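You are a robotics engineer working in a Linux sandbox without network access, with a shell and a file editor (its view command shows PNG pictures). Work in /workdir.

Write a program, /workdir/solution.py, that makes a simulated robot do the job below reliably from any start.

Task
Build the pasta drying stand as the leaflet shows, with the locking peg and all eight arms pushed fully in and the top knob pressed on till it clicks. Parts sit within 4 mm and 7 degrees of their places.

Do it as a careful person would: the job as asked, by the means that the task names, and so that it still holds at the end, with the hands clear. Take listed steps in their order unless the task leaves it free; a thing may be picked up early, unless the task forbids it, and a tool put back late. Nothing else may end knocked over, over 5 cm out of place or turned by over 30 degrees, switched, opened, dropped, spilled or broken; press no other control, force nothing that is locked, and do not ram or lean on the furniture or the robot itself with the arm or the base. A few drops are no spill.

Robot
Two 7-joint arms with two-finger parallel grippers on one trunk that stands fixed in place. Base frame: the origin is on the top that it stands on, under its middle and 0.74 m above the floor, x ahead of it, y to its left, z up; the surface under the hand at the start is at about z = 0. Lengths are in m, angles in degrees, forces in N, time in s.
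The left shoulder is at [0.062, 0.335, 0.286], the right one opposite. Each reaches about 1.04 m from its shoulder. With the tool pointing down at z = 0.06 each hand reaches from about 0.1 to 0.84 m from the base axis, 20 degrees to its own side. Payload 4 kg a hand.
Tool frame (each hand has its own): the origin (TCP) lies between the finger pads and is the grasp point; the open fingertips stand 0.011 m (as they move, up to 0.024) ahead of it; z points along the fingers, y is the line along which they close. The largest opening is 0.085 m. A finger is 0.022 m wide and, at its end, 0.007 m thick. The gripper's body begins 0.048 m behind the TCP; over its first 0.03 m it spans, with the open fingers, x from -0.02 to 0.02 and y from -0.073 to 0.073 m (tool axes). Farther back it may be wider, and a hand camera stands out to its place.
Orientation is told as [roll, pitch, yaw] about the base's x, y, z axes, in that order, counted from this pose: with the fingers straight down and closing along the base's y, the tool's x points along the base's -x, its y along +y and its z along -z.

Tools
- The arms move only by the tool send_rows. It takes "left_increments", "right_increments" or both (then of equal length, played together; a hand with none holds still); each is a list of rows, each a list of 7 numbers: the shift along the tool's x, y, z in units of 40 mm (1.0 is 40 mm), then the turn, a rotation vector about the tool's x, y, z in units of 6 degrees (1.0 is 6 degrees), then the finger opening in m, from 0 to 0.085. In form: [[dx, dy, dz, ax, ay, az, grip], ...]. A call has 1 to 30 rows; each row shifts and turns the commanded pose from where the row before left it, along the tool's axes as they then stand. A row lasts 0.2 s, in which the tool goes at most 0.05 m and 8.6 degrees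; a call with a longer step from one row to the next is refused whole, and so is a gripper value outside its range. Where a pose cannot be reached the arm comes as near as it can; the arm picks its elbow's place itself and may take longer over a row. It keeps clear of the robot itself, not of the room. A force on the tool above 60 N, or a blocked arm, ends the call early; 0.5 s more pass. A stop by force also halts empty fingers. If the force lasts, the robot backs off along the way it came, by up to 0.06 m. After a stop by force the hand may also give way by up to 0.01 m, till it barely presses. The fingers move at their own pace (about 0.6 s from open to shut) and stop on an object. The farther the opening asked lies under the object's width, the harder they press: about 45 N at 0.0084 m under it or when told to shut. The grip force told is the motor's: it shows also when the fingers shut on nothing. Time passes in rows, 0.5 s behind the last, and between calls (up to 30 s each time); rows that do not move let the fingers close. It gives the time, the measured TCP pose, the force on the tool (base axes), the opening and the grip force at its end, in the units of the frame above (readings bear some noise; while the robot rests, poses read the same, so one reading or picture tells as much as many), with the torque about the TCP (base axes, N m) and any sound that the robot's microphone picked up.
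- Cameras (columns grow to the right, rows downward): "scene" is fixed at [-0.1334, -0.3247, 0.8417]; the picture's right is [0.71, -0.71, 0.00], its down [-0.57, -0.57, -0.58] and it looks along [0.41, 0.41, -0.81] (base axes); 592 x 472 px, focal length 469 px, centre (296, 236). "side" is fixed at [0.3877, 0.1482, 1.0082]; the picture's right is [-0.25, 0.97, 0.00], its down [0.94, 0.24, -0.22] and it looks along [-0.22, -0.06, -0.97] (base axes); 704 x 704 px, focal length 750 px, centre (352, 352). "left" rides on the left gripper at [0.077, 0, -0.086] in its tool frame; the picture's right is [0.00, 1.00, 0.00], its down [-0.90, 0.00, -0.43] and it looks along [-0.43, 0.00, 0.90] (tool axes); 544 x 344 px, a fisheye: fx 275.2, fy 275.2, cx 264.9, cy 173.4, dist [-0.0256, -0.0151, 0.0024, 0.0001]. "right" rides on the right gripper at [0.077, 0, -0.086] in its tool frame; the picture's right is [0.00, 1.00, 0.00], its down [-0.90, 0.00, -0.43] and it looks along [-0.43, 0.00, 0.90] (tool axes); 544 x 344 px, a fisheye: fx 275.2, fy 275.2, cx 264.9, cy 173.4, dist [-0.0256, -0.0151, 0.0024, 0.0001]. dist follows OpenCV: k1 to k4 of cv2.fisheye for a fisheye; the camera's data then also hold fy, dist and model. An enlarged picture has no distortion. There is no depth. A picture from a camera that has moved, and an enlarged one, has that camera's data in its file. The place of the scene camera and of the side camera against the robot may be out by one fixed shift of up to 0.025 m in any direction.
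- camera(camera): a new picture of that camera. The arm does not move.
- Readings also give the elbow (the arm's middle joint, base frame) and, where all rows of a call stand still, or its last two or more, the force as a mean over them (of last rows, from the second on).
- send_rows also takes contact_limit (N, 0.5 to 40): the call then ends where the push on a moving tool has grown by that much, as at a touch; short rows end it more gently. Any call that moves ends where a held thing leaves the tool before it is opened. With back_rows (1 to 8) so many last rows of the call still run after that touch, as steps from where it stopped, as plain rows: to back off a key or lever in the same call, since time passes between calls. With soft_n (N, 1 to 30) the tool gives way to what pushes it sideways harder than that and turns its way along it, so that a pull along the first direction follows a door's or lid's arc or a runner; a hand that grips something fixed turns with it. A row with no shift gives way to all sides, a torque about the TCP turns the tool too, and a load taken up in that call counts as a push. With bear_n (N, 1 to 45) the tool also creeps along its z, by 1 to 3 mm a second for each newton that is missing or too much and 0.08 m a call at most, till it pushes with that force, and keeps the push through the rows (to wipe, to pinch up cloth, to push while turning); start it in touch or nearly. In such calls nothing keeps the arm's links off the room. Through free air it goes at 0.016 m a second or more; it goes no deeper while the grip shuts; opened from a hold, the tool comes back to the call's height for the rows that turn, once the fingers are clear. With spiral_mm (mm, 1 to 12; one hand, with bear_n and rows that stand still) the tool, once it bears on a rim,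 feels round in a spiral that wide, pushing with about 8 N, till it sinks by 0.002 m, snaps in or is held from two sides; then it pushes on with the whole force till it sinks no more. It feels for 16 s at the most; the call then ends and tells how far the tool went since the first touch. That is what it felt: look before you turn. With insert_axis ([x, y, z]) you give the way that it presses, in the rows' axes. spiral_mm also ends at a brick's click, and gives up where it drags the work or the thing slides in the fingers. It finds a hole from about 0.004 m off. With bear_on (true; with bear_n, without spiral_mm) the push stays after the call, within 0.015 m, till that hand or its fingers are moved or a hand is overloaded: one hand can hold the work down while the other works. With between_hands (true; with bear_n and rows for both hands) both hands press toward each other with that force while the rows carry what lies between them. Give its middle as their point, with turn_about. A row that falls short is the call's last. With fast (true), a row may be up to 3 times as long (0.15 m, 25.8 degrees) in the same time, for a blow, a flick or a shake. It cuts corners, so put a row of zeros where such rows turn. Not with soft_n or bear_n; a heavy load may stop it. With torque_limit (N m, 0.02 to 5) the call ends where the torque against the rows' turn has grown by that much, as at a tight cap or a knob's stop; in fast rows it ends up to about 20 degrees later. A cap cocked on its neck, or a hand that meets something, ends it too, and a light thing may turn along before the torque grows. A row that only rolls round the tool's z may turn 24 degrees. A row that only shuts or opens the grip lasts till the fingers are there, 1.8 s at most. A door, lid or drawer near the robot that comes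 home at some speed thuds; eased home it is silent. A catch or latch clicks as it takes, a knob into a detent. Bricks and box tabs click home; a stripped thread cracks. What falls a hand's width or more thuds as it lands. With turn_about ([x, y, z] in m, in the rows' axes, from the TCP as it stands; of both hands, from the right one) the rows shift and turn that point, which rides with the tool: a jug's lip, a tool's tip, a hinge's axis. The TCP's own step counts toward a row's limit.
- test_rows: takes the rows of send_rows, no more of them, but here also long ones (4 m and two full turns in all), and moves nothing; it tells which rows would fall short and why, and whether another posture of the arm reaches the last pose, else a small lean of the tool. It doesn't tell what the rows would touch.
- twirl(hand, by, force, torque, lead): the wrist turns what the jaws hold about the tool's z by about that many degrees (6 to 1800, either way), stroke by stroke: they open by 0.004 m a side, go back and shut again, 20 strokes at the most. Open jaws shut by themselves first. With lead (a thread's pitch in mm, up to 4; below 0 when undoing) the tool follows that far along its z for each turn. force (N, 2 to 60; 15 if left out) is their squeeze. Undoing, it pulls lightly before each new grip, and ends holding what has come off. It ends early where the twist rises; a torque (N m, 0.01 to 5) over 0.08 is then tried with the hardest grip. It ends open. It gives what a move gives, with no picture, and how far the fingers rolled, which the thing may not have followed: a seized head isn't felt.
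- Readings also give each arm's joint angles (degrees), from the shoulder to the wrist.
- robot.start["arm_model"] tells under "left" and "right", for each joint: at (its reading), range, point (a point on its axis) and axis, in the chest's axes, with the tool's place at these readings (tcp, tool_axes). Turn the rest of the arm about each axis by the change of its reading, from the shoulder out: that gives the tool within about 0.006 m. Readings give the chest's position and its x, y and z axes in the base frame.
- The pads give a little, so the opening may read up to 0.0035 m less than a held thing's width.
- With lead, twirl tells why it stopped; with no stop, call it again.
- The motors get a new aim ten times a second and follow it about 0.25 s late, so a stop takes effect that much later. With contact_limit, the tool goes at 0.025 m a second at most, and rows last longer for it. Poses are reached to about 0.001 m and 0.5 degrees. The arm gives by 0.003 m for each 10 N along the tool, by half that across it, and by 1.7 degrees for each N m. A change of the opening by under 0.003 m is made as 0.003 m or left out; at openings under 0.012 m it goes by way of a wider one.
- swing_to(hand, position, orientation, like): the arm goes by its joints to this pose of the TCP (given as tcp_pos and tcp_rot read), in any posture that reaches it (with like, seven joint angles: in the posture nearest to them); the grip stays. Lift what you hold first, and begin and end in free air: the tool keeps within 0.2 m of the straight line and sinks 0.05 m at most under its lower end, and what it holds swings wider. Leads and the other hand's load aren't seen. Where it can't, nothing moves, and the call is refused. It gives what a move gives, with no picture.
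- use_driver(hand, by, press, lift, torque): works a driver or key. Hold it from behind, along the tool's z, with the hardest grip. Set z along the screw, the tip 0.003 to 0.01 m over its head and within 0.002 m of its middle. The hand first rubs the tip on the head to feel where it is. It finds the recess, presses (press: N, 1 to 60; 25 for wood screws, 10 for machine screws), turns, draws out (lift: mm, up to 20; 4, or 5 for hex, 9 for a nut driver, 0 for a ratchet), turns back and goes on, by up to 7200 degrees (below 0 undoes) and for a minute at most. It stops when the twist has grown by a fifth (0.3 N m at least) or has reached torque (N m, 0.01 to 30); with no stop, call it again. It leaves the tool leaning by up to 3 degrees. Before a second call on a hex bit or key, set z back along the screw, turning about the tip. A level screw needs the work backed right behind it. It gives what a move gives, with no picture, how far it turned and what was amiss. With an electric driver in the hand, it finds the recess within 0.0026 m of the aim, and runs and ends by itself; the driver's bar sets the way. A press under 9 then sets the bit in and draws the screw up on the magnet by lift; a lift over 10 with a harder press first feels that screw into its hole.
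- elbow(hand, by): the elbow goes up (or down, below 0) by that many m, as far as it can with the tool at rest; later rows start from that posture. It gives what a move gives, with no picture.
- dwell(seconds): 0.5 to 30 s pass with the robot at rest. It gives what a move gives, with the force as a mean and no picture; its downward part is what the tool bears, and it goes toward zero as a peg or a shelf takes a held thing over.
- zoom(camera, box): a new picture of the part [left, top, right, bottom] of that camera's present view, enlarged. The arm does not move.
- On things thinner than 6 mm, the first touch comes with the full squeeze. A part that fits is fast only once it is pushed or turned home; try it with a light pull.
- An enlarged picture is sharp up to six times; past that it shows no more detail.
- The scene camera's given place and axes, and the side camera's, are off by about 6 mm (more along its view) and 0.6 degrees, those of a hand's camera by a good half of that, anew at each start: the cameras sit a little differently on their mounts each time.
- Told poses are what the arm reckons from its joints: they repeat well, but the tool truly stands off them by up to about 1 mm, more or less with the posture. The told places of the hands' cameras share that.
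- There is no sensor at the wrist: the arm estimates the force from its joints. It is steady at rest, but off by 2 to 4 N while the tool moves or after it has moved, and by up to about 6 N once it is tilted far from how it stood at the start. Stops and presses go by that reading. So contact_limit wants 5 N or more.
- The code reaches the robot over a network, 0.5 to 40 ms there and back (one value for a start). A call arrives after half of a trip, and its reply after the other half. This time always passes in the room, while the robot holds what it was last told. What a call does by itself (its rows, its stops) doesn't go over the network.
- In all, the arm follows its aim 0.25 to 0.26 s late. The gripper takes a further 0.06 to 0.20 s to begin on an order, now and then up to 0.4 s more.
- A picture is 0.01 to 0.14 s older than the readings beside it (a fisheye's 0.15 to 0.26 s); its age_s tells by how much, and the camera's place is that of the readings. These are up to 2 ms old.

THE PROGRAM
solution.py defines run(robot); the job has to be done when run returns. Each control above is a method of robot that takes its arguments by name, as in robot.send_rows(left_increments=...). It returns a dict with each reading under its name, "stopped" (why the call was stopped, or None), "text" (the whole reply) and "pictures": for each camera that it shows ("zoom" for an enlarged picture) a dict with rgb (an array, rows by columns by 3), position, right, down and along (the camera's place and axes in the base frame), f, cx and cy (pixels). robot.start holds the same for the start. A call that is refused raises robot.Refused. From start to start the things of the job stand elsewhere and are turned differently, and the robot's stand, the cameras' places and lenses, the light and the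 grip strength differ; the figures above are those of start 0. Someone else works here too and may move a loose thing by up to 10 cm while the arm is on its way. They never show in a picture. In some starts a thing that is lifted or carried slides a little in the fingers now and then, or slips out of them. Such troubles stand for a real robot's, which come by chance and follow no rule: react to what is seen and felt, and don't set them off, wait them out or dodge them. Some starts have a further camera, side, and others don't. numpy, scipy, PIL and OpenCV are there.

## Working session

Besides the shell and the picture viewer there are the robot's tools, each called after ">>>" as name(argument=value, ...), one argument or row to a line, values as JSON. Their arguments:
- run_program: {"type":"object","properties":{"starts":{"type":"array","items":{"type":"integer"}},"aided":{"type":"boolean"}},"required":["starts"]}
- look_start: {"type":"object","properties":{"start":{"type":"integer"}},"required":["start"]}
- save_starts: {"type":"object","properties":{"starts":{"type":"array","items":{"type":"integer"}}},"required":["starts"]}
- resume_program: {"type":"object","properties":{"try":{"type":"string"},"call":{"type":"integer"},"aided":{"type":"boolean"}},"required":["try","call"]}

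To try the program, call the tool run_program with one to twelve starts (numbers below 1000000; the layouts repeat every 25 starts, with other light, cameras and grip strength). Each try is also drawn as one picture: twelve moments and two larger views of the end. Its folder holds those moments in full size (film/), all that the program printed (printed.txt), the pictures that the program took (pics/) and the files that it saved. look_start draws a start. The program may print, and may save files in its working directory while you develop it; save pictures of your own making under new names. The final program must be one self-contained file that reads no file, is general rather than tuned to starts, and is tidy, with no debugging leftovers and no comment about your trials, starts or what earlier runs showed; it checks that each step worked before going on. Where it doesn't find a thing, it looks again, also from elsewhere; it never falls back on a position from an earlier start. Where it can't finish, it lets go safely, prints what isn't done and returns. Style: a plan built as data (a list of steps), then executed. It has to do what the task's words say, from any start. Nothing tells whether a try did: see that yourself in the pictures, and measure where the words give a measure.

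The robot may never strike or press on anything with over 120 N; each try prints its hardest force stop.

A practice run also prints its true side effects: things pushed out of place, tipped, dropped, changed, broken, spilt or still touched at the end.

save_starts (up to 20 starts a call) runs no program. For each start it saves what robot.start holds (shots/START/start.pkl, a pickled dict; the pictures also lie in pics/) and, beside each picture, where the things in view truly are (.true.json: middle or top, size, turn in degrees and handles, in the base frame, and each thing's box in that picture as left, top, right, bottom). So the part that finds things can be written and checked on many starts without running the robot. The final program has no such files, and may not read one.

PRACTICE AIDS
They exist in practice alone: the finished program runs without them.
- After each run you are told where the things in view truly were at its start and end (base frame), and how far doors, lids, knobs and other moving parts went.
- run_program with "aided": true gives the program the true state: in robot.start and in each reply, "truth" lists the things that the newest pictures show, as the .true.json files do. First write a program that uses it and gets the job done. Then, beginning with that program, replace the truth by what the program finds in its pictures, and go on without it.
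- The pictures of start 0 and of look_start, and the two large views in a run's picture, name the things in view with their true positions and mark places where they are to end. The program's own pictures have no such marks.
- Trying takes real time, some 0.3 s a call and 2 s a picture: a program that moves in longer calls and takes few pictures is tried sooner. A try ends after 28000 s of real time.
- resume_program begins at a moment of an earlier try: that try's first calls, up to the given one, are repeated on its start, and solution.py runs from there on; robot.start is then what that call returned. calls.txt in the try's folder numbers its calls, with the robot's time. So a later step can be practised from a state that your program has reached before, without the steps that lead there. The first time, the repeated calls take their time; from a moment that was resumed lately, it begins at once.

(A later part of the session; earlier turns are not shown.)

```bash
cd /workdir; cat src/i_plan.py src/g_cell.py
```

```text
# ---------------------------------------------------------------- choosing how to take a part

LIFT, HOVER, LET_GO, ABOVE, STROKES = 0.035, 0.014, 0.0025, 0.31, (0.07, 0.04)
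BLOCKED, REGRASP = 100.0, 3.0


def nearest_alike(kind, pose, like):
    """Of the poses in which a part looks the same as at `pose`, the one turned most nearly as `like` is."""
    pose = max((pose @ turned for turned in kind.alike), key=lambda pose: np.sum(pose[:3, :3] * like[:3, :3]))
    return pose @ turn("z", heading(inverse(pose) @ like)) if kind.round else pose


@functools.lru_cache(maxsize=None)
def ways_to_hold(kind, spares):
    """Each grip and hold in which the part is clear of the open hand, with what speaks against it."""
    ranked = [(0.2 * rank, grip) for rank, grip in enumerate(kind.grips)] + [(2, grip) for grip in kind.spares * spares]
    return [(rank + cost, grip, hold) for rank, grip in ranked for hold, cost in grip.holds()
            if kind.shape.boxes.at(hold).gap(jaws(grip.opening) + WRIST) > 0.002]


def openness(spot, boxes):
    """How far it is from the vertical through a spot on the table to the nearest of the boxes."""
    return Boxes.spanning((-1, 1, -1, 1, 0, 300)).at(shift(*spot[:2])).gap(boxes, 0.2)


def detour(arm, pose, hand, obstacles):
    """What speaks against a pose for the sake of the way from there to above the stand."""
    wanted = min(0.005, arm.room(pose, hand, obstacles) - 0.0005)
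    for rank, path in enumerate(climbs(pose, ABOVE, 0.03)):
        if all(arm.room(stop, hand, obstacles) > wanted for stop in path):
            return min(rank, 1)
    return BLOCKED


@dataclass(eq=False)
class Place:
    """A part's pose, the boxes that stand round it, and the shift by which the part leaves it."""

    kind: Kind
    pose: np.ndarray
    around: Boxes
    way_out: np.ndarray = field(default_factory=lambda: shift(z=LIFT))


@dataclass(order=True)
class Choice:
    """A grasp with the tool's pose at a place, and all that speaks against it."""

    cost: float
    grasp: Grasp = field(default=None, compare=False)
    tool: np.ndarray = field(default=None, compare=False)


class Planner(Scout):
    """Weighs the arms, parts and grips against each other."""

    def __init__(self, robot):
        super().__init__(robot)
        self.tried = []

    def seat(self, step):
        """Where the step's part is to be: on its host as that stands, or as it will stand."""
        host = self.stand[step.host].pose if step.host in self.stand else self.seat(STEPS[step.host])
        return host @ step.seat

    def by_then(self, step, *without):
        """The boxes that will stand on the table when the step's turn has come."""
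        earlier = itertools.takewhile(lambda other: other is not step, STEPS.values())
        earlier = [other for other in earlier if other.name not in self.stand]
        gone = [thing for thing in self.things if not thing.step and any(thing.kind is other.kind for other in earlier)]
        return sum((other.kind.shape.boxes.at(self.seat(other)) for other in earlier), self.boxes(*gone, *without))

    def place_of(self, step, *without):
        seat = self.seat(step)
        return Place(step.kind, seat, self.by_then(step, *without), frame(seat[:3, 2] * (step.depth * MM + HOVER)))

    def working_at(self, place, grasp, bound=BLOCKED):
        """The best tool pose for a grasp on a part at a place, with its cost, if that lies under the bound."""
        arm, grip, best = grasp.arm, grasp.grip, Choice(BLOCKED)
        obstacles = place.around + self.surroundings(arm)
        loaded = jaws(grip.width * MM) + (place.kind.shape.boxes.at(grasp.hold) if grip.width else Boxes())
        for tool in sorted((place.pose @ turned @ inverse(grasp.hold) for turned in place.kind.alike), key=tilt):
            cost, room, aside = (tilt(tool) / 40) ** 2, 0.01, place.way_out @ tool
            if cost >= min(bound, best.cost) or tilt(tool) > 100:
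                break
            for pose, opening in ((tool, grip.opening), (tool, grip.width * MM), (aside, grip.width * MM),
                                  (backed(tool), grip.opening), (backed(tool, BEFORE / 2), grip.opening)):
                room = min(room, arm.room(pose, jaws(opening), obstacles))
                if room < 0.0015:
                    break
            else:
                cost += (arm.strain(tool) + arm.strain(aside)) / 2 + (1 - room / 0.01) ** 2
                for pose, hand in ((backed(tool), jaws(grip.opening)), (aside, loaded)):
                    cost += detour(arm, pose, hand, obstacles) if cost < min(bound, best.cost) else BLOCKED
                best = min(best, Choice(cost, grasp, tool))
        return best

    def ways_at(self, place, spares=False):
        """Every grasp that works at a place, the best first; those already tried in vain rank lower."""
        ways = []
        for arm, (against, grip, hold) in itertools.product(self.arms, ways_to_hold(place.kind, spares)):
            way = self.working_at(place, Grasp(arm, grip, hold))
            way.cost += against + 0.15 * arm.parked
            way.cost += sum(0.7 if grasp.hold is hold else 0.3 for grasp in self.tried if grasp.arm is arm)
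            ways += [way] if way.grasp else []
        return sorted(ways)

    def joined(self, ways, place, bound=BLOCKED):
        """Of the ways that work at one place, the best that also works at another, with both tool poses."""
        best = Choice(bound), None
        for way in ways:
            there = self.working_at(place, way.grasp, best[0].cost - way.cost)
            if there.grasp:
                there.cost += way.cost + np.linalg.norm(there.tool[:3, 3] - way.tool[:3, 3])
                best = (there, way.tool) if there < best[0] else best
        return best

    def with_furniture(self, boxes):
        """The boxes and all that stands fixed on the table."""
        return sum((arm.column for arm in self.arms), self.fixtures + boxes)

    def spots(self, thing, others):
        """Poses of the thing, at rest in all ways on the most open spots of the table."""
        others, shape, spots = self.with_furniture(others), thing.kind.shape, []
        ys = self.stand["base"].pose[1, 3] + np.arange(-0.48, 0.2, 0.03)
        grid = itertools.product(np.arange(0.2, 0.52, 0.03), ys)
        for spot in sorted(grid, key=lambda spot: -openness(spot, others)):
            if len(spots) < 6 and all(np.hypot(*np.subtract(spot, other)) > 0.08 for other in spots):
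                spots.append(spot)
        poses = [standing(*spot, yaw) @ rest for spot in spots for rest in thing.kind.rests
                 for yaw in range(0, 90 if rest[2, 2] > 0.9 else 360, 45)]
        return [pose for pose in poses if shape.boxes.at(pose).gap(others) > 0.015]

    def plan(self, step):
        """A part for the step, how to take it, if at all, and a pose to set it down at first if that serves better."""
        loose = [thing for thing in self.things if thing.kind is step.kind and not thing.step]
        things = [thing for thing in loose if thing.meant is step] or [thing for thing in loose if not thing.meant]
        things.sort(key=lambda thing: np.linalg.norm(thing.middle - self.seat(step)[:3, 3]))
        if not things:
            raise Trouble(f"no {step.kind.name} is left")
        onward = [way for way in self.ways_at(self.place_of(step, things[0]))
                  if not step.level or way.grasp.shows((0, 0, -HOVER))]
        if not onward:
            raise Trouble(f"no hand can get at the place of the {step.name}")
        best, taken, stopover = Choice(BLOCKED), things[0], None
        for thing in things:
            direct, _ = self.joined(onward, Place(step.kind, thing.pose, self.by_then(step, thing)), best.cost)
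            best, taken = (direct, thing) if direct.grasp else (best, taken)
        for thing in things[:2] if best.cost > REGRASP + 2 else []:
            now, then = self.boxes(thing), self.by_then(step, thing)
            takes = self.ways_at(Place(step.kind, thing.pose, now), spares=True)
            for pose in self.spots(thing, now + then) if takes else []:
                second, _ = self.joined(onward, Place(step.kind, pose, then), best.cost - REGRASP - takes[0].cost)
                first, tool = self.joined(takes, Place(step.kind, shift(z=LET_GO) @ pose, now),
                                          (best.cost - REGRASP - second.cost) * bool(second.grasp))
                if first.grasp:
                    best, taken, stopover = Choice(first.cost + second.cost + REGRASP, first.grasp, tool), thing, pose
        taken.meant = step
        return taken, best, stopover

    def strokes(self, thing):
        """The free level shifts of a thing: first those after which it can be taken, and by how open they end."""
        others = self.with_furniture(self.boxes(thing))
        yaw = heading(thing.pose if abs(thing.pose[2, 2]) > 0.7 else thing.pose @ turn("y", 90))
        strokes = [turn("z", yaw + more)[:3, 0] * length for more in range(0, 360, 30) for length in STROKES]
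        least = min(0, thing.boxes.at(up(3)).gap(others)) - 0.002
        strokes = [stroke for stroke in strokes if thing.boxes.at(frame(stroke / 3) @ up(3)).gap(others) > least
                   and thing.boxes.at(frame(stroke) @ up(3)).gap(others) > least]
        return sorted(strokes, key=lambda stroke: (
            not self.ways_at(Place(thing.kind, frame(0.8 * stroke) @ thing.pose, self.boxes(thing)), spares=True),
            -openness(thing.middle + stroke, others)))

    def ways_to_rake(self, thing):
        """Arms with poses that put the shut fingertips behind the thing, and the strokes that then push it out."""
        fingers, boxes, around = jaws(0.0), thing.boxes, self.boxes(thing)
        heights = [max(0, boxes.lowest()) + 0.003] + [0.027] * int(boxes.corners()[..., 2].max() > 0.033)
        for stroke, aside, height, pitch, yaw, roll in itertools.product(
                self.strokes(thing), (0, -7, 7), heights, (0, 20, 40, 60), range(0, 360, 30), (0, 90, 180, 270)):
            tool = pointing_down(thing.middle + aside * MM * np.cross(unit(stroke), (0, 0, 1)), yaw, pitch)
            tool = backed(tool @ turn("z", roll), fingertip(0))
            tool = shift(z=height - fingers.at(tool).lowest()) @ tool
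            behind = (frame(-unit(stroke) * distance) @ tool for distance in np.arange(0.014, 0.14, 0.005))
            tool = next((pose for pose in behind if fingers.at(pose).gap(boxes) > 0.004), tool)
            if fingers.at(backed(tool, BEFORE / 2)).gap(boxes) < 0.002:
                continue
            poses = [frame(stroke * share) @ pose for share in (0, 1, 0.5) for pose in (tool, backed(tool))]
            for arm in self.arms:
                if all(arm.room(pose, fingers, around + self.surroundings(arm)) > 0.001 for pose in poses):
                    yield arm, tool, stroke


# ---------------------------------------------------------------- the table as known, and moving over it

TABLE = Boxes.spanning((-400, 1200, -1200, 1200, -100, 0))
CAMERA_MAST = Boxes.spanning((-150, 50, -50, 50, 0, 110), (-150, 20, -30, 30, 0, 900))
OTHER_WORK = Boxes.spanning((-400, 1200, -1200, -570, 0, 300))
BEHIND_LEAFLET = Boxes.spanning((90, 700, -1200, 1200, 0, 170), (160, 700, -1200, 1200, 0, 330))
UNEXPLORED = Boxes.spanning((-100, 800, -600, 600, 0, 180), (470, 800, -600, 600, 0, 280))
SIDE_STEPS = [frame(turn("z", yaw)[:3, 0] * distance) for distance in (0.05, 0.11) for yaw in range(0, 360, 45)]
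BEFORE = 0.06


@dataclass(eq=False)
class Thing:
    """A thing on the table, with the step that it is `meant` for or was fitted in.

    It is `lost` if it has left its pose; `rested` is the pose from which it was last taken up.
    """

    kind: Kind
    pose: np.ndarray
    lost: bool = False
    meant: Step = None
    step: Step = None
    rested: np.ndarray = None

    @property
    def boxes(self):
        return self.kind.shape.boxes.at(self.pose)

    @property
    def middle(self):
        return carry(self.pose, self.kind.shape.middle)


@dataclass(eq=False)
class Grasp:
    """An arm's way to hold a part: `hold` is the part's pose in the tool's frame, and `thing` what is held so."""

    arm: Arm
    grip: Grip
    hold: np.ndarray
    thing: Thing = None

    @property
    def load(self):
        return self.thing.kind.shape.boxes.at(self.hold)

    def shows(self, point):
        """Whether the hand leaves its camera a view of a point in the thing's frame."""
        return not jaws(self.grip.width * MM).crossed(carry(self.hold, [point]), self.arm.mount[:3, 3]).any()


def together(things):
    """The things as one shape, in the frame of the first."""
    return Shape(members=[(thing.kind.shape, inverse(things[0].pose) @ thing.pose) for thing in things])


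def raised(pose, height):
    return shift(z=max(0.0, height - pose[2, 3])) @ pose


def backed(pose, distance=BEFORE):
    return pose @ shift(z=-distance)


def climbs(pose, height, step):
    """The ways from a pose up to a height: straight, or after a step back or aside."""
    for corner in [pose, backed(pose, 0.08)] + [side_step @ pose for side_step in SIDE_STEPS]:
        yield straight(pose, corner, step) + straight(corner, raised(corner, height), step)


def tilt(pose):
    """Degrees by which a tool leans from pointing straight down."""
    return np.degrees(np.arccos(np.clip(-pose[2, 2], -1, 1)))


class Cell:
    """Keeps track of the things and moves the arms clear of them."""

    def __init__(self, robot):
        self.robot, self.readings = robot, dict(robot.start)
        self.arms = [Arm(robot, name, self.readings) for name in HANDS]
        self.things, self.held = [], None
        self.fixtures, self.unexplored = CAMERA_MAST + OTHER_WORK, UNEXPLORED
        self.parking = {arm: arm.outline(PARKED[arm.name]) for arm in self.arms}

    def other(self, arm):
        return self.arms[arm is self.arms[0]]

    def boxes(self, *without):
        """The boxes of the things whose places are known."""
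        without += (self.held.thing,) if self.held else ()
        return sum((thing.boxes for thing in self.things if not thing.lost and thing not in without), Boxes())

    def surroundings(self, arm):
        return TABLE + self.fixtures + self.parking[self.other(arm)]

    def obstacles(self, arm):
        return self.surroundings(arm) + self.unexplored + self.boxes()

    def holds(self, arm):
        return self.held is not None and self.held.arm is arm

    def hand(self, arm):
        """The fingers as they stand, with what they hold."""
        return jaws(round(max(arm.opening, arm.read("opening")), 3)) + (self.held.load if self.holds(arm) else Boxes())

    def route(self, arm, goal):
        """The lowest way to the goal that keeps well clear, or else the clearest, in short steps where it is tight."""
        start, hand, step = arm.pose, self.hand(arm), 0.02 if self.held else 0.035
        margin = np.clip(arm.chain.margin(arm.chain.solve(start)) - 1, -5, 2)
        outside = arm.room(start, hand, self.unexplored, margin) > 0
        obstacles = self.obstacles(arm) if outside else self.surroundings(arm) + self.boxes()
        first, last = (arm.room(pose, hand, obstacles, margin) for pose in (start, goal))
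        if first == OUT_OF_REACH or last < -0.008:
            raise Trouble(f"the {arm.name} arm cannot go there")

        def clearest(paths):
            best, most = None, -0.025
            for path in paths:
                spare = 0.0
                for pose in path:
                    wanted = min(0.02, first + 0.15 * apart(start, pose)[0], last + 0.15 * apart(pose, goal)[0])
                    room = arm.room(pose, hand, obstacles, margin)
                    spare = min(spare, room - wanted if room > min(first, last, 0.003) - 0.001 else -1)
                    if spare <= most:
                        break
                best, most = (path, spare) if spare > most else (best, most)
                if most > -0.003:
                    break
            return best

        def crossings():
            for height in (0, *np.arange(min(start[2, 3], goal[2, 3]) + 0.04, 0.56, 0.04)):
                ascent, descent = clearest(climbs(start, height, step)), clearest(climbs(goal, height, step))
                if ascent and descent and (across := arm.sweep(ascent[-1], descent[-1], step)):
                    yield ascent + across + descent[-2::-1] + [goal]

        path = clearest(crossings())
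        if path is None:
            raise Trouble(f"the {arm.name} arm has no clear way")
        legs = [straight(a, b, 0.008, 3) if arm.room(b, hand, obstacles, margin) < 0.008 else [b]
                for a, b in zip([start] + path, path) if not np.allclose(a, b)]
        return sum(legs, [])

    def move(self, arm, poses, **options):
        """Follows the poses; tells whether a touch, as asked for in the options, ended the move."""
        stopped = arm.follow(poses, **options)
        if self.holds(arm):
            self.held.thing.pose = arm.pose @ self.held.hold
            if arm.read("opening") < 0.6 * self.held.grip.width * MM or "left the tool" in (stopped or ""):
                thing, self.held = self.held.thing, None
                thing.lost, thing.step = True, None
                raise Slip(f"the {thing.kind.name} slipped out of the fingers")
        if stopped and not options:
            raise Trouble(f"the {arm.name} arm was stopped: {stopped}")
        return bool(stopped)

    def travel(self, arm, goal):
        """Takes an arm to a pose in free air, with the other arm out of the way."""
        other = self.other(arm)
        if not other.parked:
            self.go(other, PARKED[other.name])
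        self.go(arm, goal)

    def go(self, arm, goal):
        if arm.twisted and not self.holds(arm) and apart(arm.pose, goal)[0] > 0.15:
            with contextlib.suppress(Trouble):
                self.move(arm, self.route(arm, raised(arm.pose, HIGH)))
                arm.swing(raised(goal, HIGH))
        self.move(arm, self.route(arm, goal) + [goal])
        distance, angle = apart(arm.pose, goal)
        if distance > 0.006 or angle > 3:
            raise Trouble(f"the {arm.name} arm fell short by {distance / MM:.0f} mm")

    def steer(self, arm, start, goal, stages=3):
        """Goes straight to the goal in stages, each of which makes up for the error left by the one before."""
        for pose in straight(start, goal, apart(start, goal)[0] / stages + 1e-6):
            self.move(arm, straight(arm.pose, pose, 0.008) + [pose])
        distance, angle = apart(arm.pose, goal)
        if distance > 0.002 or angle > 1.5:
            raise Trouble(f"the {arm.name} arm fell short by {distance / MM:.0f} mm")

    def open(self, arm, opening):
        if opening != arm.opening:
            arm.opening = opening
            self.move(arm, [arm.pose] * 4)

    def climb(self, arm):
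        """Takes a hand up from where it is, if it can."""
        if arm.pose[2, 3] < HIGH - 0.02:
            with contextlib.suppress(Trouble):
                self.travel(arm, raised(arm.pose, HIGH))

    def prepare(self, arm, opening):
        """Sets the empty fingers to an opening, higher up if there is no room for that here."""
        if arm.room(arm.pose, jaws(opening), self.obstacles(arm)) < 0.005:
            self.climb(arm)
        self.open(arm, opening)

    # ------------------------------------------------------------ looking

    def view(self, arm, picture):
        cover = jaws(round(arm.read("opening"), 3)).at(arm.pose) + arm.links(arm.posture) + arm.column
        return View(picture, arm.pose @ arm.mount, cover + self.other(arm).outline() + CAMERA_MAST)

    def wide(self, arm):
        view = self.view(arm, self.robot.camera(camera=arm.name)["pictures"][arm.name])
        view.cover += self.hand(arm).at(arm.pose)
        return view

    def zoom(self, arm, point, radius):
        """A list with an enlarged view of a ball round the point, or empty if that is out of the picture."""
        lens, camera = arm.lens, arm.pose @ arm.mount
        pixel = lens.project(point, camera)
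        half = np.clip(lens.focal[0] * np.arctan(radius / np.linalg.norm(point - camera[:3, 3])), 45, 171)
        if not lens.within(pixel, -0.6 * half):
            return []
        pixel = np.clip(pixel, half, lens.size - half)
        box = [int(value) for value in (*(pixel - half), *(pixel + half))]
        return [self.view(arm, self.robot.zoom(camera=arm.name, box=box)["pictures"]["zoom"])]

    def vantages(self, arm, thing, focus, attitudes):
        """Poses in the given attitudes from which the arm sees the thing round the focus, the best first."""
        hand, obstacles, rated = self.hand(arm), self.obstacles(arm), []
        others, distances = self.boxes(thing) + arm.column + CAMERA_MAST, (0.08, 0.11, 0.15, 0.2, 0.26)
        for attitude, x, y, z in itertools.product(attitudes, (0, 0.04), (0, -0.03, 0.03), distances):
            pose = frame(focus, attitude[:3, :3]) @ shift(-x, -y, -z)
            if arm.room(pose, hand, obstacles) < 0.015:
                continue
            camera = pose @ arm.mount
            points = carry(thing.pose, thing.kind.shape.edges(carry(inverse(thing.pose), camera[:3, 3]))[0])
            seen = arm.lens.within(arm.lens.project(points, camera), 15) \
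                & ~(others + hand.at(pose)).crossed(points, camera[:3, 3]).any(0)
            worth = np.exp(-np.linalg.norm(points[seen] - focus, axis=1) / 0.04).sum()
            rated.append((worth / (z + 0.15 + abs(y)), pose))
        return [pose for worth, pose in sorted(rated, key=lambda entry: -entry[0]) if worth > 0]
```

```bash
cd /workdir; cat src/c_z_parts.py src/f_arm.py
```

```text
# ---------------------------------------------------------------- the parts
# A part's z runs up from the end that goes in first; x is square to its faces.

GREEN, WHITE, BEECH, WALNUT, RED, BLUE = range(6)


def up(height):
    return shift(z=height * MM)


def sideways(yaw, distance, height):
    """A frame whose z points outward, level, at a distance from the axis (mm)."""
    return turn("z", yaw) @ shift(distance * MM, 0, height * MM) @ turn("y", 90)


def lying(height, middle, roll=0, slope=0):
    """A part on its side, its axis at a height (mm) and its point at `middle` (mm) over the origin."""
    return up(height) @ turn("y", 90 - slope) @ up(-middle) @ turn("z", roll)


def turns(count):
    return [turn("z", 360 * k / count) for k in range(count)]


@dataclass
class Grip:
    """The pads close round the point at `height` on the axis, with the grasp point `back` behind it.

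    The part is `width` thick there and the fingers open by `spare` more (all mm). A lean of 0 comes
    from the part's top, one of 90 from its side; the first lean is the best, and a deep grip is better
    than one with the fingertips. A roll of 90 makes the fingers close along the axis.
    """

    height: float
    back: float
    width: float
    spare: float
    leans: tuple
    yaws: tuple = (0,)
    rolls: tuple = (0,)

    @property
    def opening(self):
        return (self.width + self.spare) * MM

    def holds(self):
        """Each way to take this grip, as the part's pose in the tool's frame, with what speaks against it."""
        return [(inverse(turn("z", yaw) @ up(self.height) @ turn("y", lean) @ DOWN @ up(-self.back) @ turn("z", roll)),
                 min(abs(lean - self.leans[0]) / 60, 1.5) + 0.4 * (self.back > 20))
                for lean, yaw, roll in itertools.product(self.leans, self.yaws, self.rolls)]


def tip_grips(heights, width):
    """Grips on a lying rod in which the lower corners of the fingertips reach just below its axis."""
    return tuple(Grip(height, 24.3 + 11 * np.tan(slant) - 4.2 / np.cos(slant), width, 9,
                      (90 - np.degrees(slant), 90 + np.degrees(slant)))
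                 for slant in np.radians((45, 30, 15, 5, 55)) for height in heights)


@dataclass(eq=False)
class Kind:
    """A sort of thing: its shape, its ways to rest on the table, its grips and the turns that leave it alike.

    The `spares` are grips that only serve to get it out of an awkward place, and the `shove` puts the
    shut fingers against its outer end.
    """

    name: str
    shape: Shape
    rests: list = field(default_factory=lambda: [np.eye(4)])
    grips: tuple = ()
    spares: tuple = ()
    alike: list = field(default_factory=lambda: turns(1))
    shove: Grip = None

    @property
    def round(self):
        return len(self.alike) > 8

    def propped(self):
        """The ways in which it may come to lie on something low, or leaning against that."""
        leaning = [turn("y", degrees) @ rest for rest in self.rests for degrees in (-24, -16, -8, 8, 16, 24)]
        return ([up(height) @ rest for rest in self.rests for height in (14.4, 24)]
                + [shift(z=-self.shape.boxes.at(pose).lowest()) @ pose for pose in leaning])

    def at_rest(self, pose):
        """The pose, or one that lies plainly on the table if that is nearly the same."""
        plain = [levelled(pose @ inverse(rest)) @ rest for rest in self.rests]
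        boxes, corners = self.shape.boxes, self.shape.boxes.at(pose).corners()
        return next((near for near in plain if np.abs(boxes.at(near).corners() - corners).max() < 0.004), pose)

    def look_alikes(self, pose):
        """The poses that cannot be told from this one from afar, where the part is as small and plump as a ball."""
        poses = [turned @ rest for rest in self.rests for turned in turns(1 if abs(rest[2, 2]) > 0.5 else 18)]
        middle = self.shape.middle
        poses = [frame(carry(pose, middle) - carry(other, middle)) @ other for other in poses]
        return poses if self.shape.radius < 0.03 else []


CUP = shift(-0.052, -0.040)
UPRIGHT = (0, -15, 15, -30, 30, -45, 45)
ASLANT = (45, -45, 60, -60, 75, 90, 135)
ACROSS = (90, 80, 100, 70, 110, 60, 120, 50)
ANY_LEAN = (*range(90, 271, 15), *range(-75, 90, 15))

BASE = Kind("marble base", Shape(
    Block((150, 150, 21), WHITE, up(3), bevel=3), Block((18, 18, 44), WHITE, up(24), bevel=0.8),
    Turned([(9.3, 24), (9.3, 47), (8.3, 48)], BEECH, CUP), Mouth(10.8, CUP @ up(48)), Mouth(8.6, sideways(0, 9, 53))))
WAND = Kind(
    "noodle wand", Shape(Turned([(5, 0), (5, 79)], BEECH), Turned([(7.2, 79), (7.2, 109), (5.6, 112)], BLUE)),
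    [lying(5.9, 56, slope=1.6)],
    (Grip(96, 10, 14.4, 18, UPRIGHT), *tip_grips([88], 14.4)), tip_grips((20, 40, 60), 10), turns(24))
CROSS_HOLES = [Mouth(9.4, sideways(yaw, 19, 29)) for yaw in (0, 180)]
TALL_POST = Kind(
    "tall post", Shape(Block((38, 38, 125), BEECH), Block((16, 16, 48), BEECH, up(125)), *CROSS_HOLES),
    [np.eye(4), lying(19, 80), lying(19, 80, roll=90)],
    (Grip(149, 6, 16, 20, UPRIGHT, (0, 90)), Grip(85, 14, 38, 20, ASLANT, (0, 90))),
    tuple(Grip(height, 20, 38, 10, ANY_LEAN, (0, 90)) for height in (45, 75, 105)), turns(2))
SHORT_POST = Kind(
    "short post", Shape(Block((34, 34, 46), BEECH), Block((16, 16, 27), BEECH, up(46) @ turn("z", 45)),
                        Turned([(5, 73), (5, 84.8), (3.8, 86)], BEECH)),
    [np.eye(4), lying(17, 35)],
    (Grip(34, 12, 34, 18, UPRIGHT), Grip(28, 15, 34, 18, ASLANT)), (Grip(28, 20, 34, 10, ANY_LEAN),), turns(4))
HUB = Kind(
    "hub", Shape(Block((58, 58, 28), WALNUT), Mouth(17, up(28), square=True), Mouth(17, DOWN, square=True),
                 *(Mouth(11, sideways(yaw, 29, 14)) for yaw in (0, 90, 180, 270))),
    [np.eye(4), lying(29, 14)],
    (Grip(18, 10, 58, 20, UPRIGHT), Grip(16, 10, 58, 10, UPRIGHT + ASLANT)), (Grip(18, 16, 58, 8, ANY_LEAN),),
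    turns(4) + [pose @ up(28) @ DOWN for pose in turns(4)])
KNOB = Kind(
    "top knob", Shape(Turned([(14.2, 0), (14.2, 20), (6, 28)], RED)),
    [np.eye(4), lying(14.2, 12)],
    (Grip(13, 14, 28.4, 18, (0,)), Grip(13, 18, 28.4, 12, UPRIGHT + ASLANT)),
    (Grip(12, 20, 28.4, 9, ANY_LEAN), Grip(14, 19, 28, 10, (90,), rolls=(90, -90))),
    turns(24), Grip(28, 24.5, 0, 0, (0,)))
ARM = Kind(
    "drying arm", Shape(Turned([(3.5, 0), (5, 1.6), (5, 129)], BEECH),
                        Turned([(5, 129), (7.2, 132.6), (7.2, 138), (4.3, 141)], RED)),
    [lying(6.1, 70.5, slope=0.9)],
    tuple(Grip(67, back, 10, 9, ACROSS) for back in (18, 20, 22)), tip_grips((20, 45, 70, 90, 112), 10),
    turns(24), Grip(152, 12, 0, 0, (90, -90)))
PEG = Kind(
    "locking peg", Shape(Turned([(2.7, 0), (4, 1.5), (4, 24)], WALNUT), Turned([(4.9, 24), (4.9, 92)], WALNUT),
                         Turned([(4.9, 92), (8.4, 96), (8.4, 102.2), (6.4, 104)], WALNUT)),
    [lying(6.2, 52, slope=2.5)],
    tuple(Grip(56, back, 9.6, 9, ACROSS) for back in (16, 20, 22)), tip_grips((42, 60, 76), 9.6),
    turns(24), Grip(115, 12, 0, 0, (90, -90)))
WAND_BLOCK = Kind("wand's block", Shape(Block((48, 48, 30), WALNUT)))
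RACK = Kind("rack", Shape(
    Block((86, 290, 6), WALNUT), *(Block((8, 290, 10), WALNUT, shift(x, 0, 0.006)) for x in (-0.025, 0.025))))
LEAFLET = Kind("leaflet", Shape(Block((3, 420, 297), WHITE, shift(-0.063) @ turn("y", 25))))

# What stands on the table besides the base, in the order in which it is sought. Things that
# stand together at first form a group, each with its pose in it.
GROUPS = [
    [(LEAFLET, np.eye(4))],
    [(RACK, np.eye(4)), (PEG, shift(y=-0.128) @ turn("z", 180) @ lying(20.5, 52)),
     *((ARM, shift(y=0.032 * k - 0.096) @ turn("z", 180) @ lying(20.5, 70.5)) for k in range(8))],
    [(WAND_BLOCK, np.eye(4)), (WAND, up(6))],
    *([(kind, np.eye(4))] for kind in (TALL_POST, KNOB, SHORT_POST, HUB, HUB))]


# ---------------------------------------------------------------- the plan

@dataclass(eq=False)
class Step:
    """Fits a part of a kind at `seat` on the part of an earlier step, by pushing it `depth` mm along its axis."""

    name: str
    kind: Kind
    host: str
    seat: np.ndarray
    depth: float
    clicks: bool = False

    @property
    def level(self):
        return abs(self.seat[2, 2]) < 0.5


STEPS = {step.name: step for step in [
    Step("wand", WAND, "base", CUP @ up(24), 24),
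    Step("tall post", TALL_POST, "base", up(24), 44),
    Step("locking peg", PEG, "tall post", sideways(0, -4.7, 29), 23.7),
    Step("lower hub", HUB, "tall post", up(125), 48),
    *(Step(f"lower arm {k + 1}", ARM, "lower hub", sideways(90 * k, 10.6, 14), 18.4) for k in range(4)),
    Step("short post", SHORT_POST, "tall post", up(153), 20),
    Step("upper hub", HUB, "short post", up(46) @ turn("z", 45), 27),
    *(Step(f"upper arm {k + 1}", ARM, "upper hub", sideways(90 * k, 10.6, 14), 18.4) for k in range(4)),
    Step("top knob", KNOB, "short post", up(74), 12, clicks=True)]}


# ---------------------------------------------------------------- one arm

WIDE, HIGH, OUT_OF_REACH = 0.085, 0.36, -1.0
PARKED = {"left": pointing_down((0.25, 0.52, HIGH), -90), "right": pointing_down((0.28, -0.45, HIGH), 90)}


def straight(start, goal, step=0.03, degrees=7.0):
    """Evenly spaced poses from after the start up to the goal."""
    twist = to_twist(inverse(start) @ goal)
    distance, angle = apart(start, goal)
    count = max(1, int(np.ceil(max(distance / step, angle / degrees))))
    return [start @ from_twist(twist * k / count) for k in range(1, count + 1)]


def rows_along(start, poses, opening):
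    twists = [to_twist(inverse(a) @ b) for a, b in zip([start] + poses, poses)]
    return [[*(twist[:3] / 0.04).tolist(), *(np.degrees(twist[3:]) / 6).tolist(), opening] for twist in twists]


class Arm:
    """Moves one hand and takes pictures with its camera."""

    def __init__(self, robot, name, readings):
        self.robot, self.name, self.readings = robot, name, readings
        chest = frame(robot.start["chest position"], np.array(robot.start["chest axes"]).T)
        self.chain = Chain(robot.start["arm_model"][name], chest)
        self.opening = WIDE
        picture = robot.start["pictures"][name]
        axes = Rotation.from_matrix(np.c_[picture["right"], picture["down"], picture["along"]]).as_matrix()
        self.mount = inverse(self.pose) @ frame(picture["position"], axes)
        self.lens = View(picture, self.mount, Boxes())
        x, y, _ = self.chain.points[0] / MM
        self.column = Boxes.spanning((x - 48, x + 48, y - 50, y + 50, 0, 335))

    def read(self, what):
        return self.readings[f"{self.name}_{what}"]

    @property
    def pose(self):
        angles = Rotation.from_euler("xyz", self.read("tcp_rot"), degrees=True)
        return frame(self.read("tcp_pos"), angles.as_matrix()) @ DOWN

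    @property
    def posture(self):
        return np.array(self.read("joint angles"), float)

    def links(self, posture):
        """The upper arm and the forearm."""
        _, points, _ = self.chain.forward(posture)
        return Boxes.beam(points[1], points[3], 0.05) + Boxes.beam(points[3], points[5], 0.045)

    @property
    def twisted(self):
        """Whether the elbow has wandered far from its place on top."""
        return abs(self.posture[2]) > 40

    @property
    def parked(self):
        return apart(self.pose, PARKED[self.name])[0] < 0.02

    def outline(self, pose=None):
        """The whole arm, as it stands or at a pose."""
        posture = self.posture if pose is None else self.chain.solve(pose)
        return (jaws(WIDE) + WRIST).at(self.pose if pose is None else pose) + self.links(posture) + self.column

    def room(self, pose, hand, obstacles, margin=3):
        """The clearance at a pose, with more asked for the arm than for the hand."""
        posture = self.chain.solve(pose)
        if self.chain.margin(posture) < margin:
            return OUT_OF_REACH
        hand, wrist, links = hand.at(pose), WRIST.at(pose), self.links(posture)
        return min(hand.gap(obstacles), (wrist + links).gap(obstacles) - 0.006,
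                   (hand + wrist).gap(self.column + links[:1]) - 0.012)

    def strain(self, pose):
        """What speaks against a pose for the joints' sake."""
        posture = self.chain.solve(pose)
        return max(0, 22 - self.chain.margin(posture)) / 8 + max(0, abs(posture[6]) - 160) / 25

    def follow(self, poses, **options):
        """Goes through the poses; tells why the robot stopped, if it did."""
        rows = rows_along(self.pose, poses, self.opening)
        for first in range(0, len(rows), 30):
            reply = self.robot.send_rows(**{f"{self.name}_increments": rows[first:first + 30]}, **options)
            self.readings.update(reply)
            if reply["stopped"]:
                return reply["stopped"]
        return None

    def swing(self, goal):
        """Goes to a pose high above the table by the joints, and so gets the elbow back on top."""
        posture = self.chain.solve(goal)
        if self.chain.margin(posture) < 3:
            return
        angles = Rotation.from_matrix((goal @ DOWN)[:3, :3]).as_euler("xyz", degrees=True)
        with contextlib.suppress(self.robot.Refused):
            self.readings.update(self.robot.swing_to(
                hand=self.name, position=goal[:3, 3].tolist(), orientation=angles.tolist(),
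                like=np.clip(posture, -170, 170).tolist()))

    def sweep(self, start, goal, step):
        """Poses along which the joints turn evenly, so that the wrist never winds up."""
        first, last = self.chain.solve(start), self.chain.solve(goal)
        if first is None or last is None:
            return None
        first[6] = self.posture[6] + wrap(first[6] - self.posture[6])
        change = np.abs(last - first)
        count = int(max(change.max() / 7, (change[0] + change[6]) / 7, apart(start, goal)[0] / step)) + 1
        between = [self.chain.forward(first + (last - first) * k / count)[0] for k in range(1, count)]
        stops = [start, *between, goal]
        return [pose for a, b in zip(stops, stops[1:]) for pose in straight(a, b, 1.3 * step, 8)]
```

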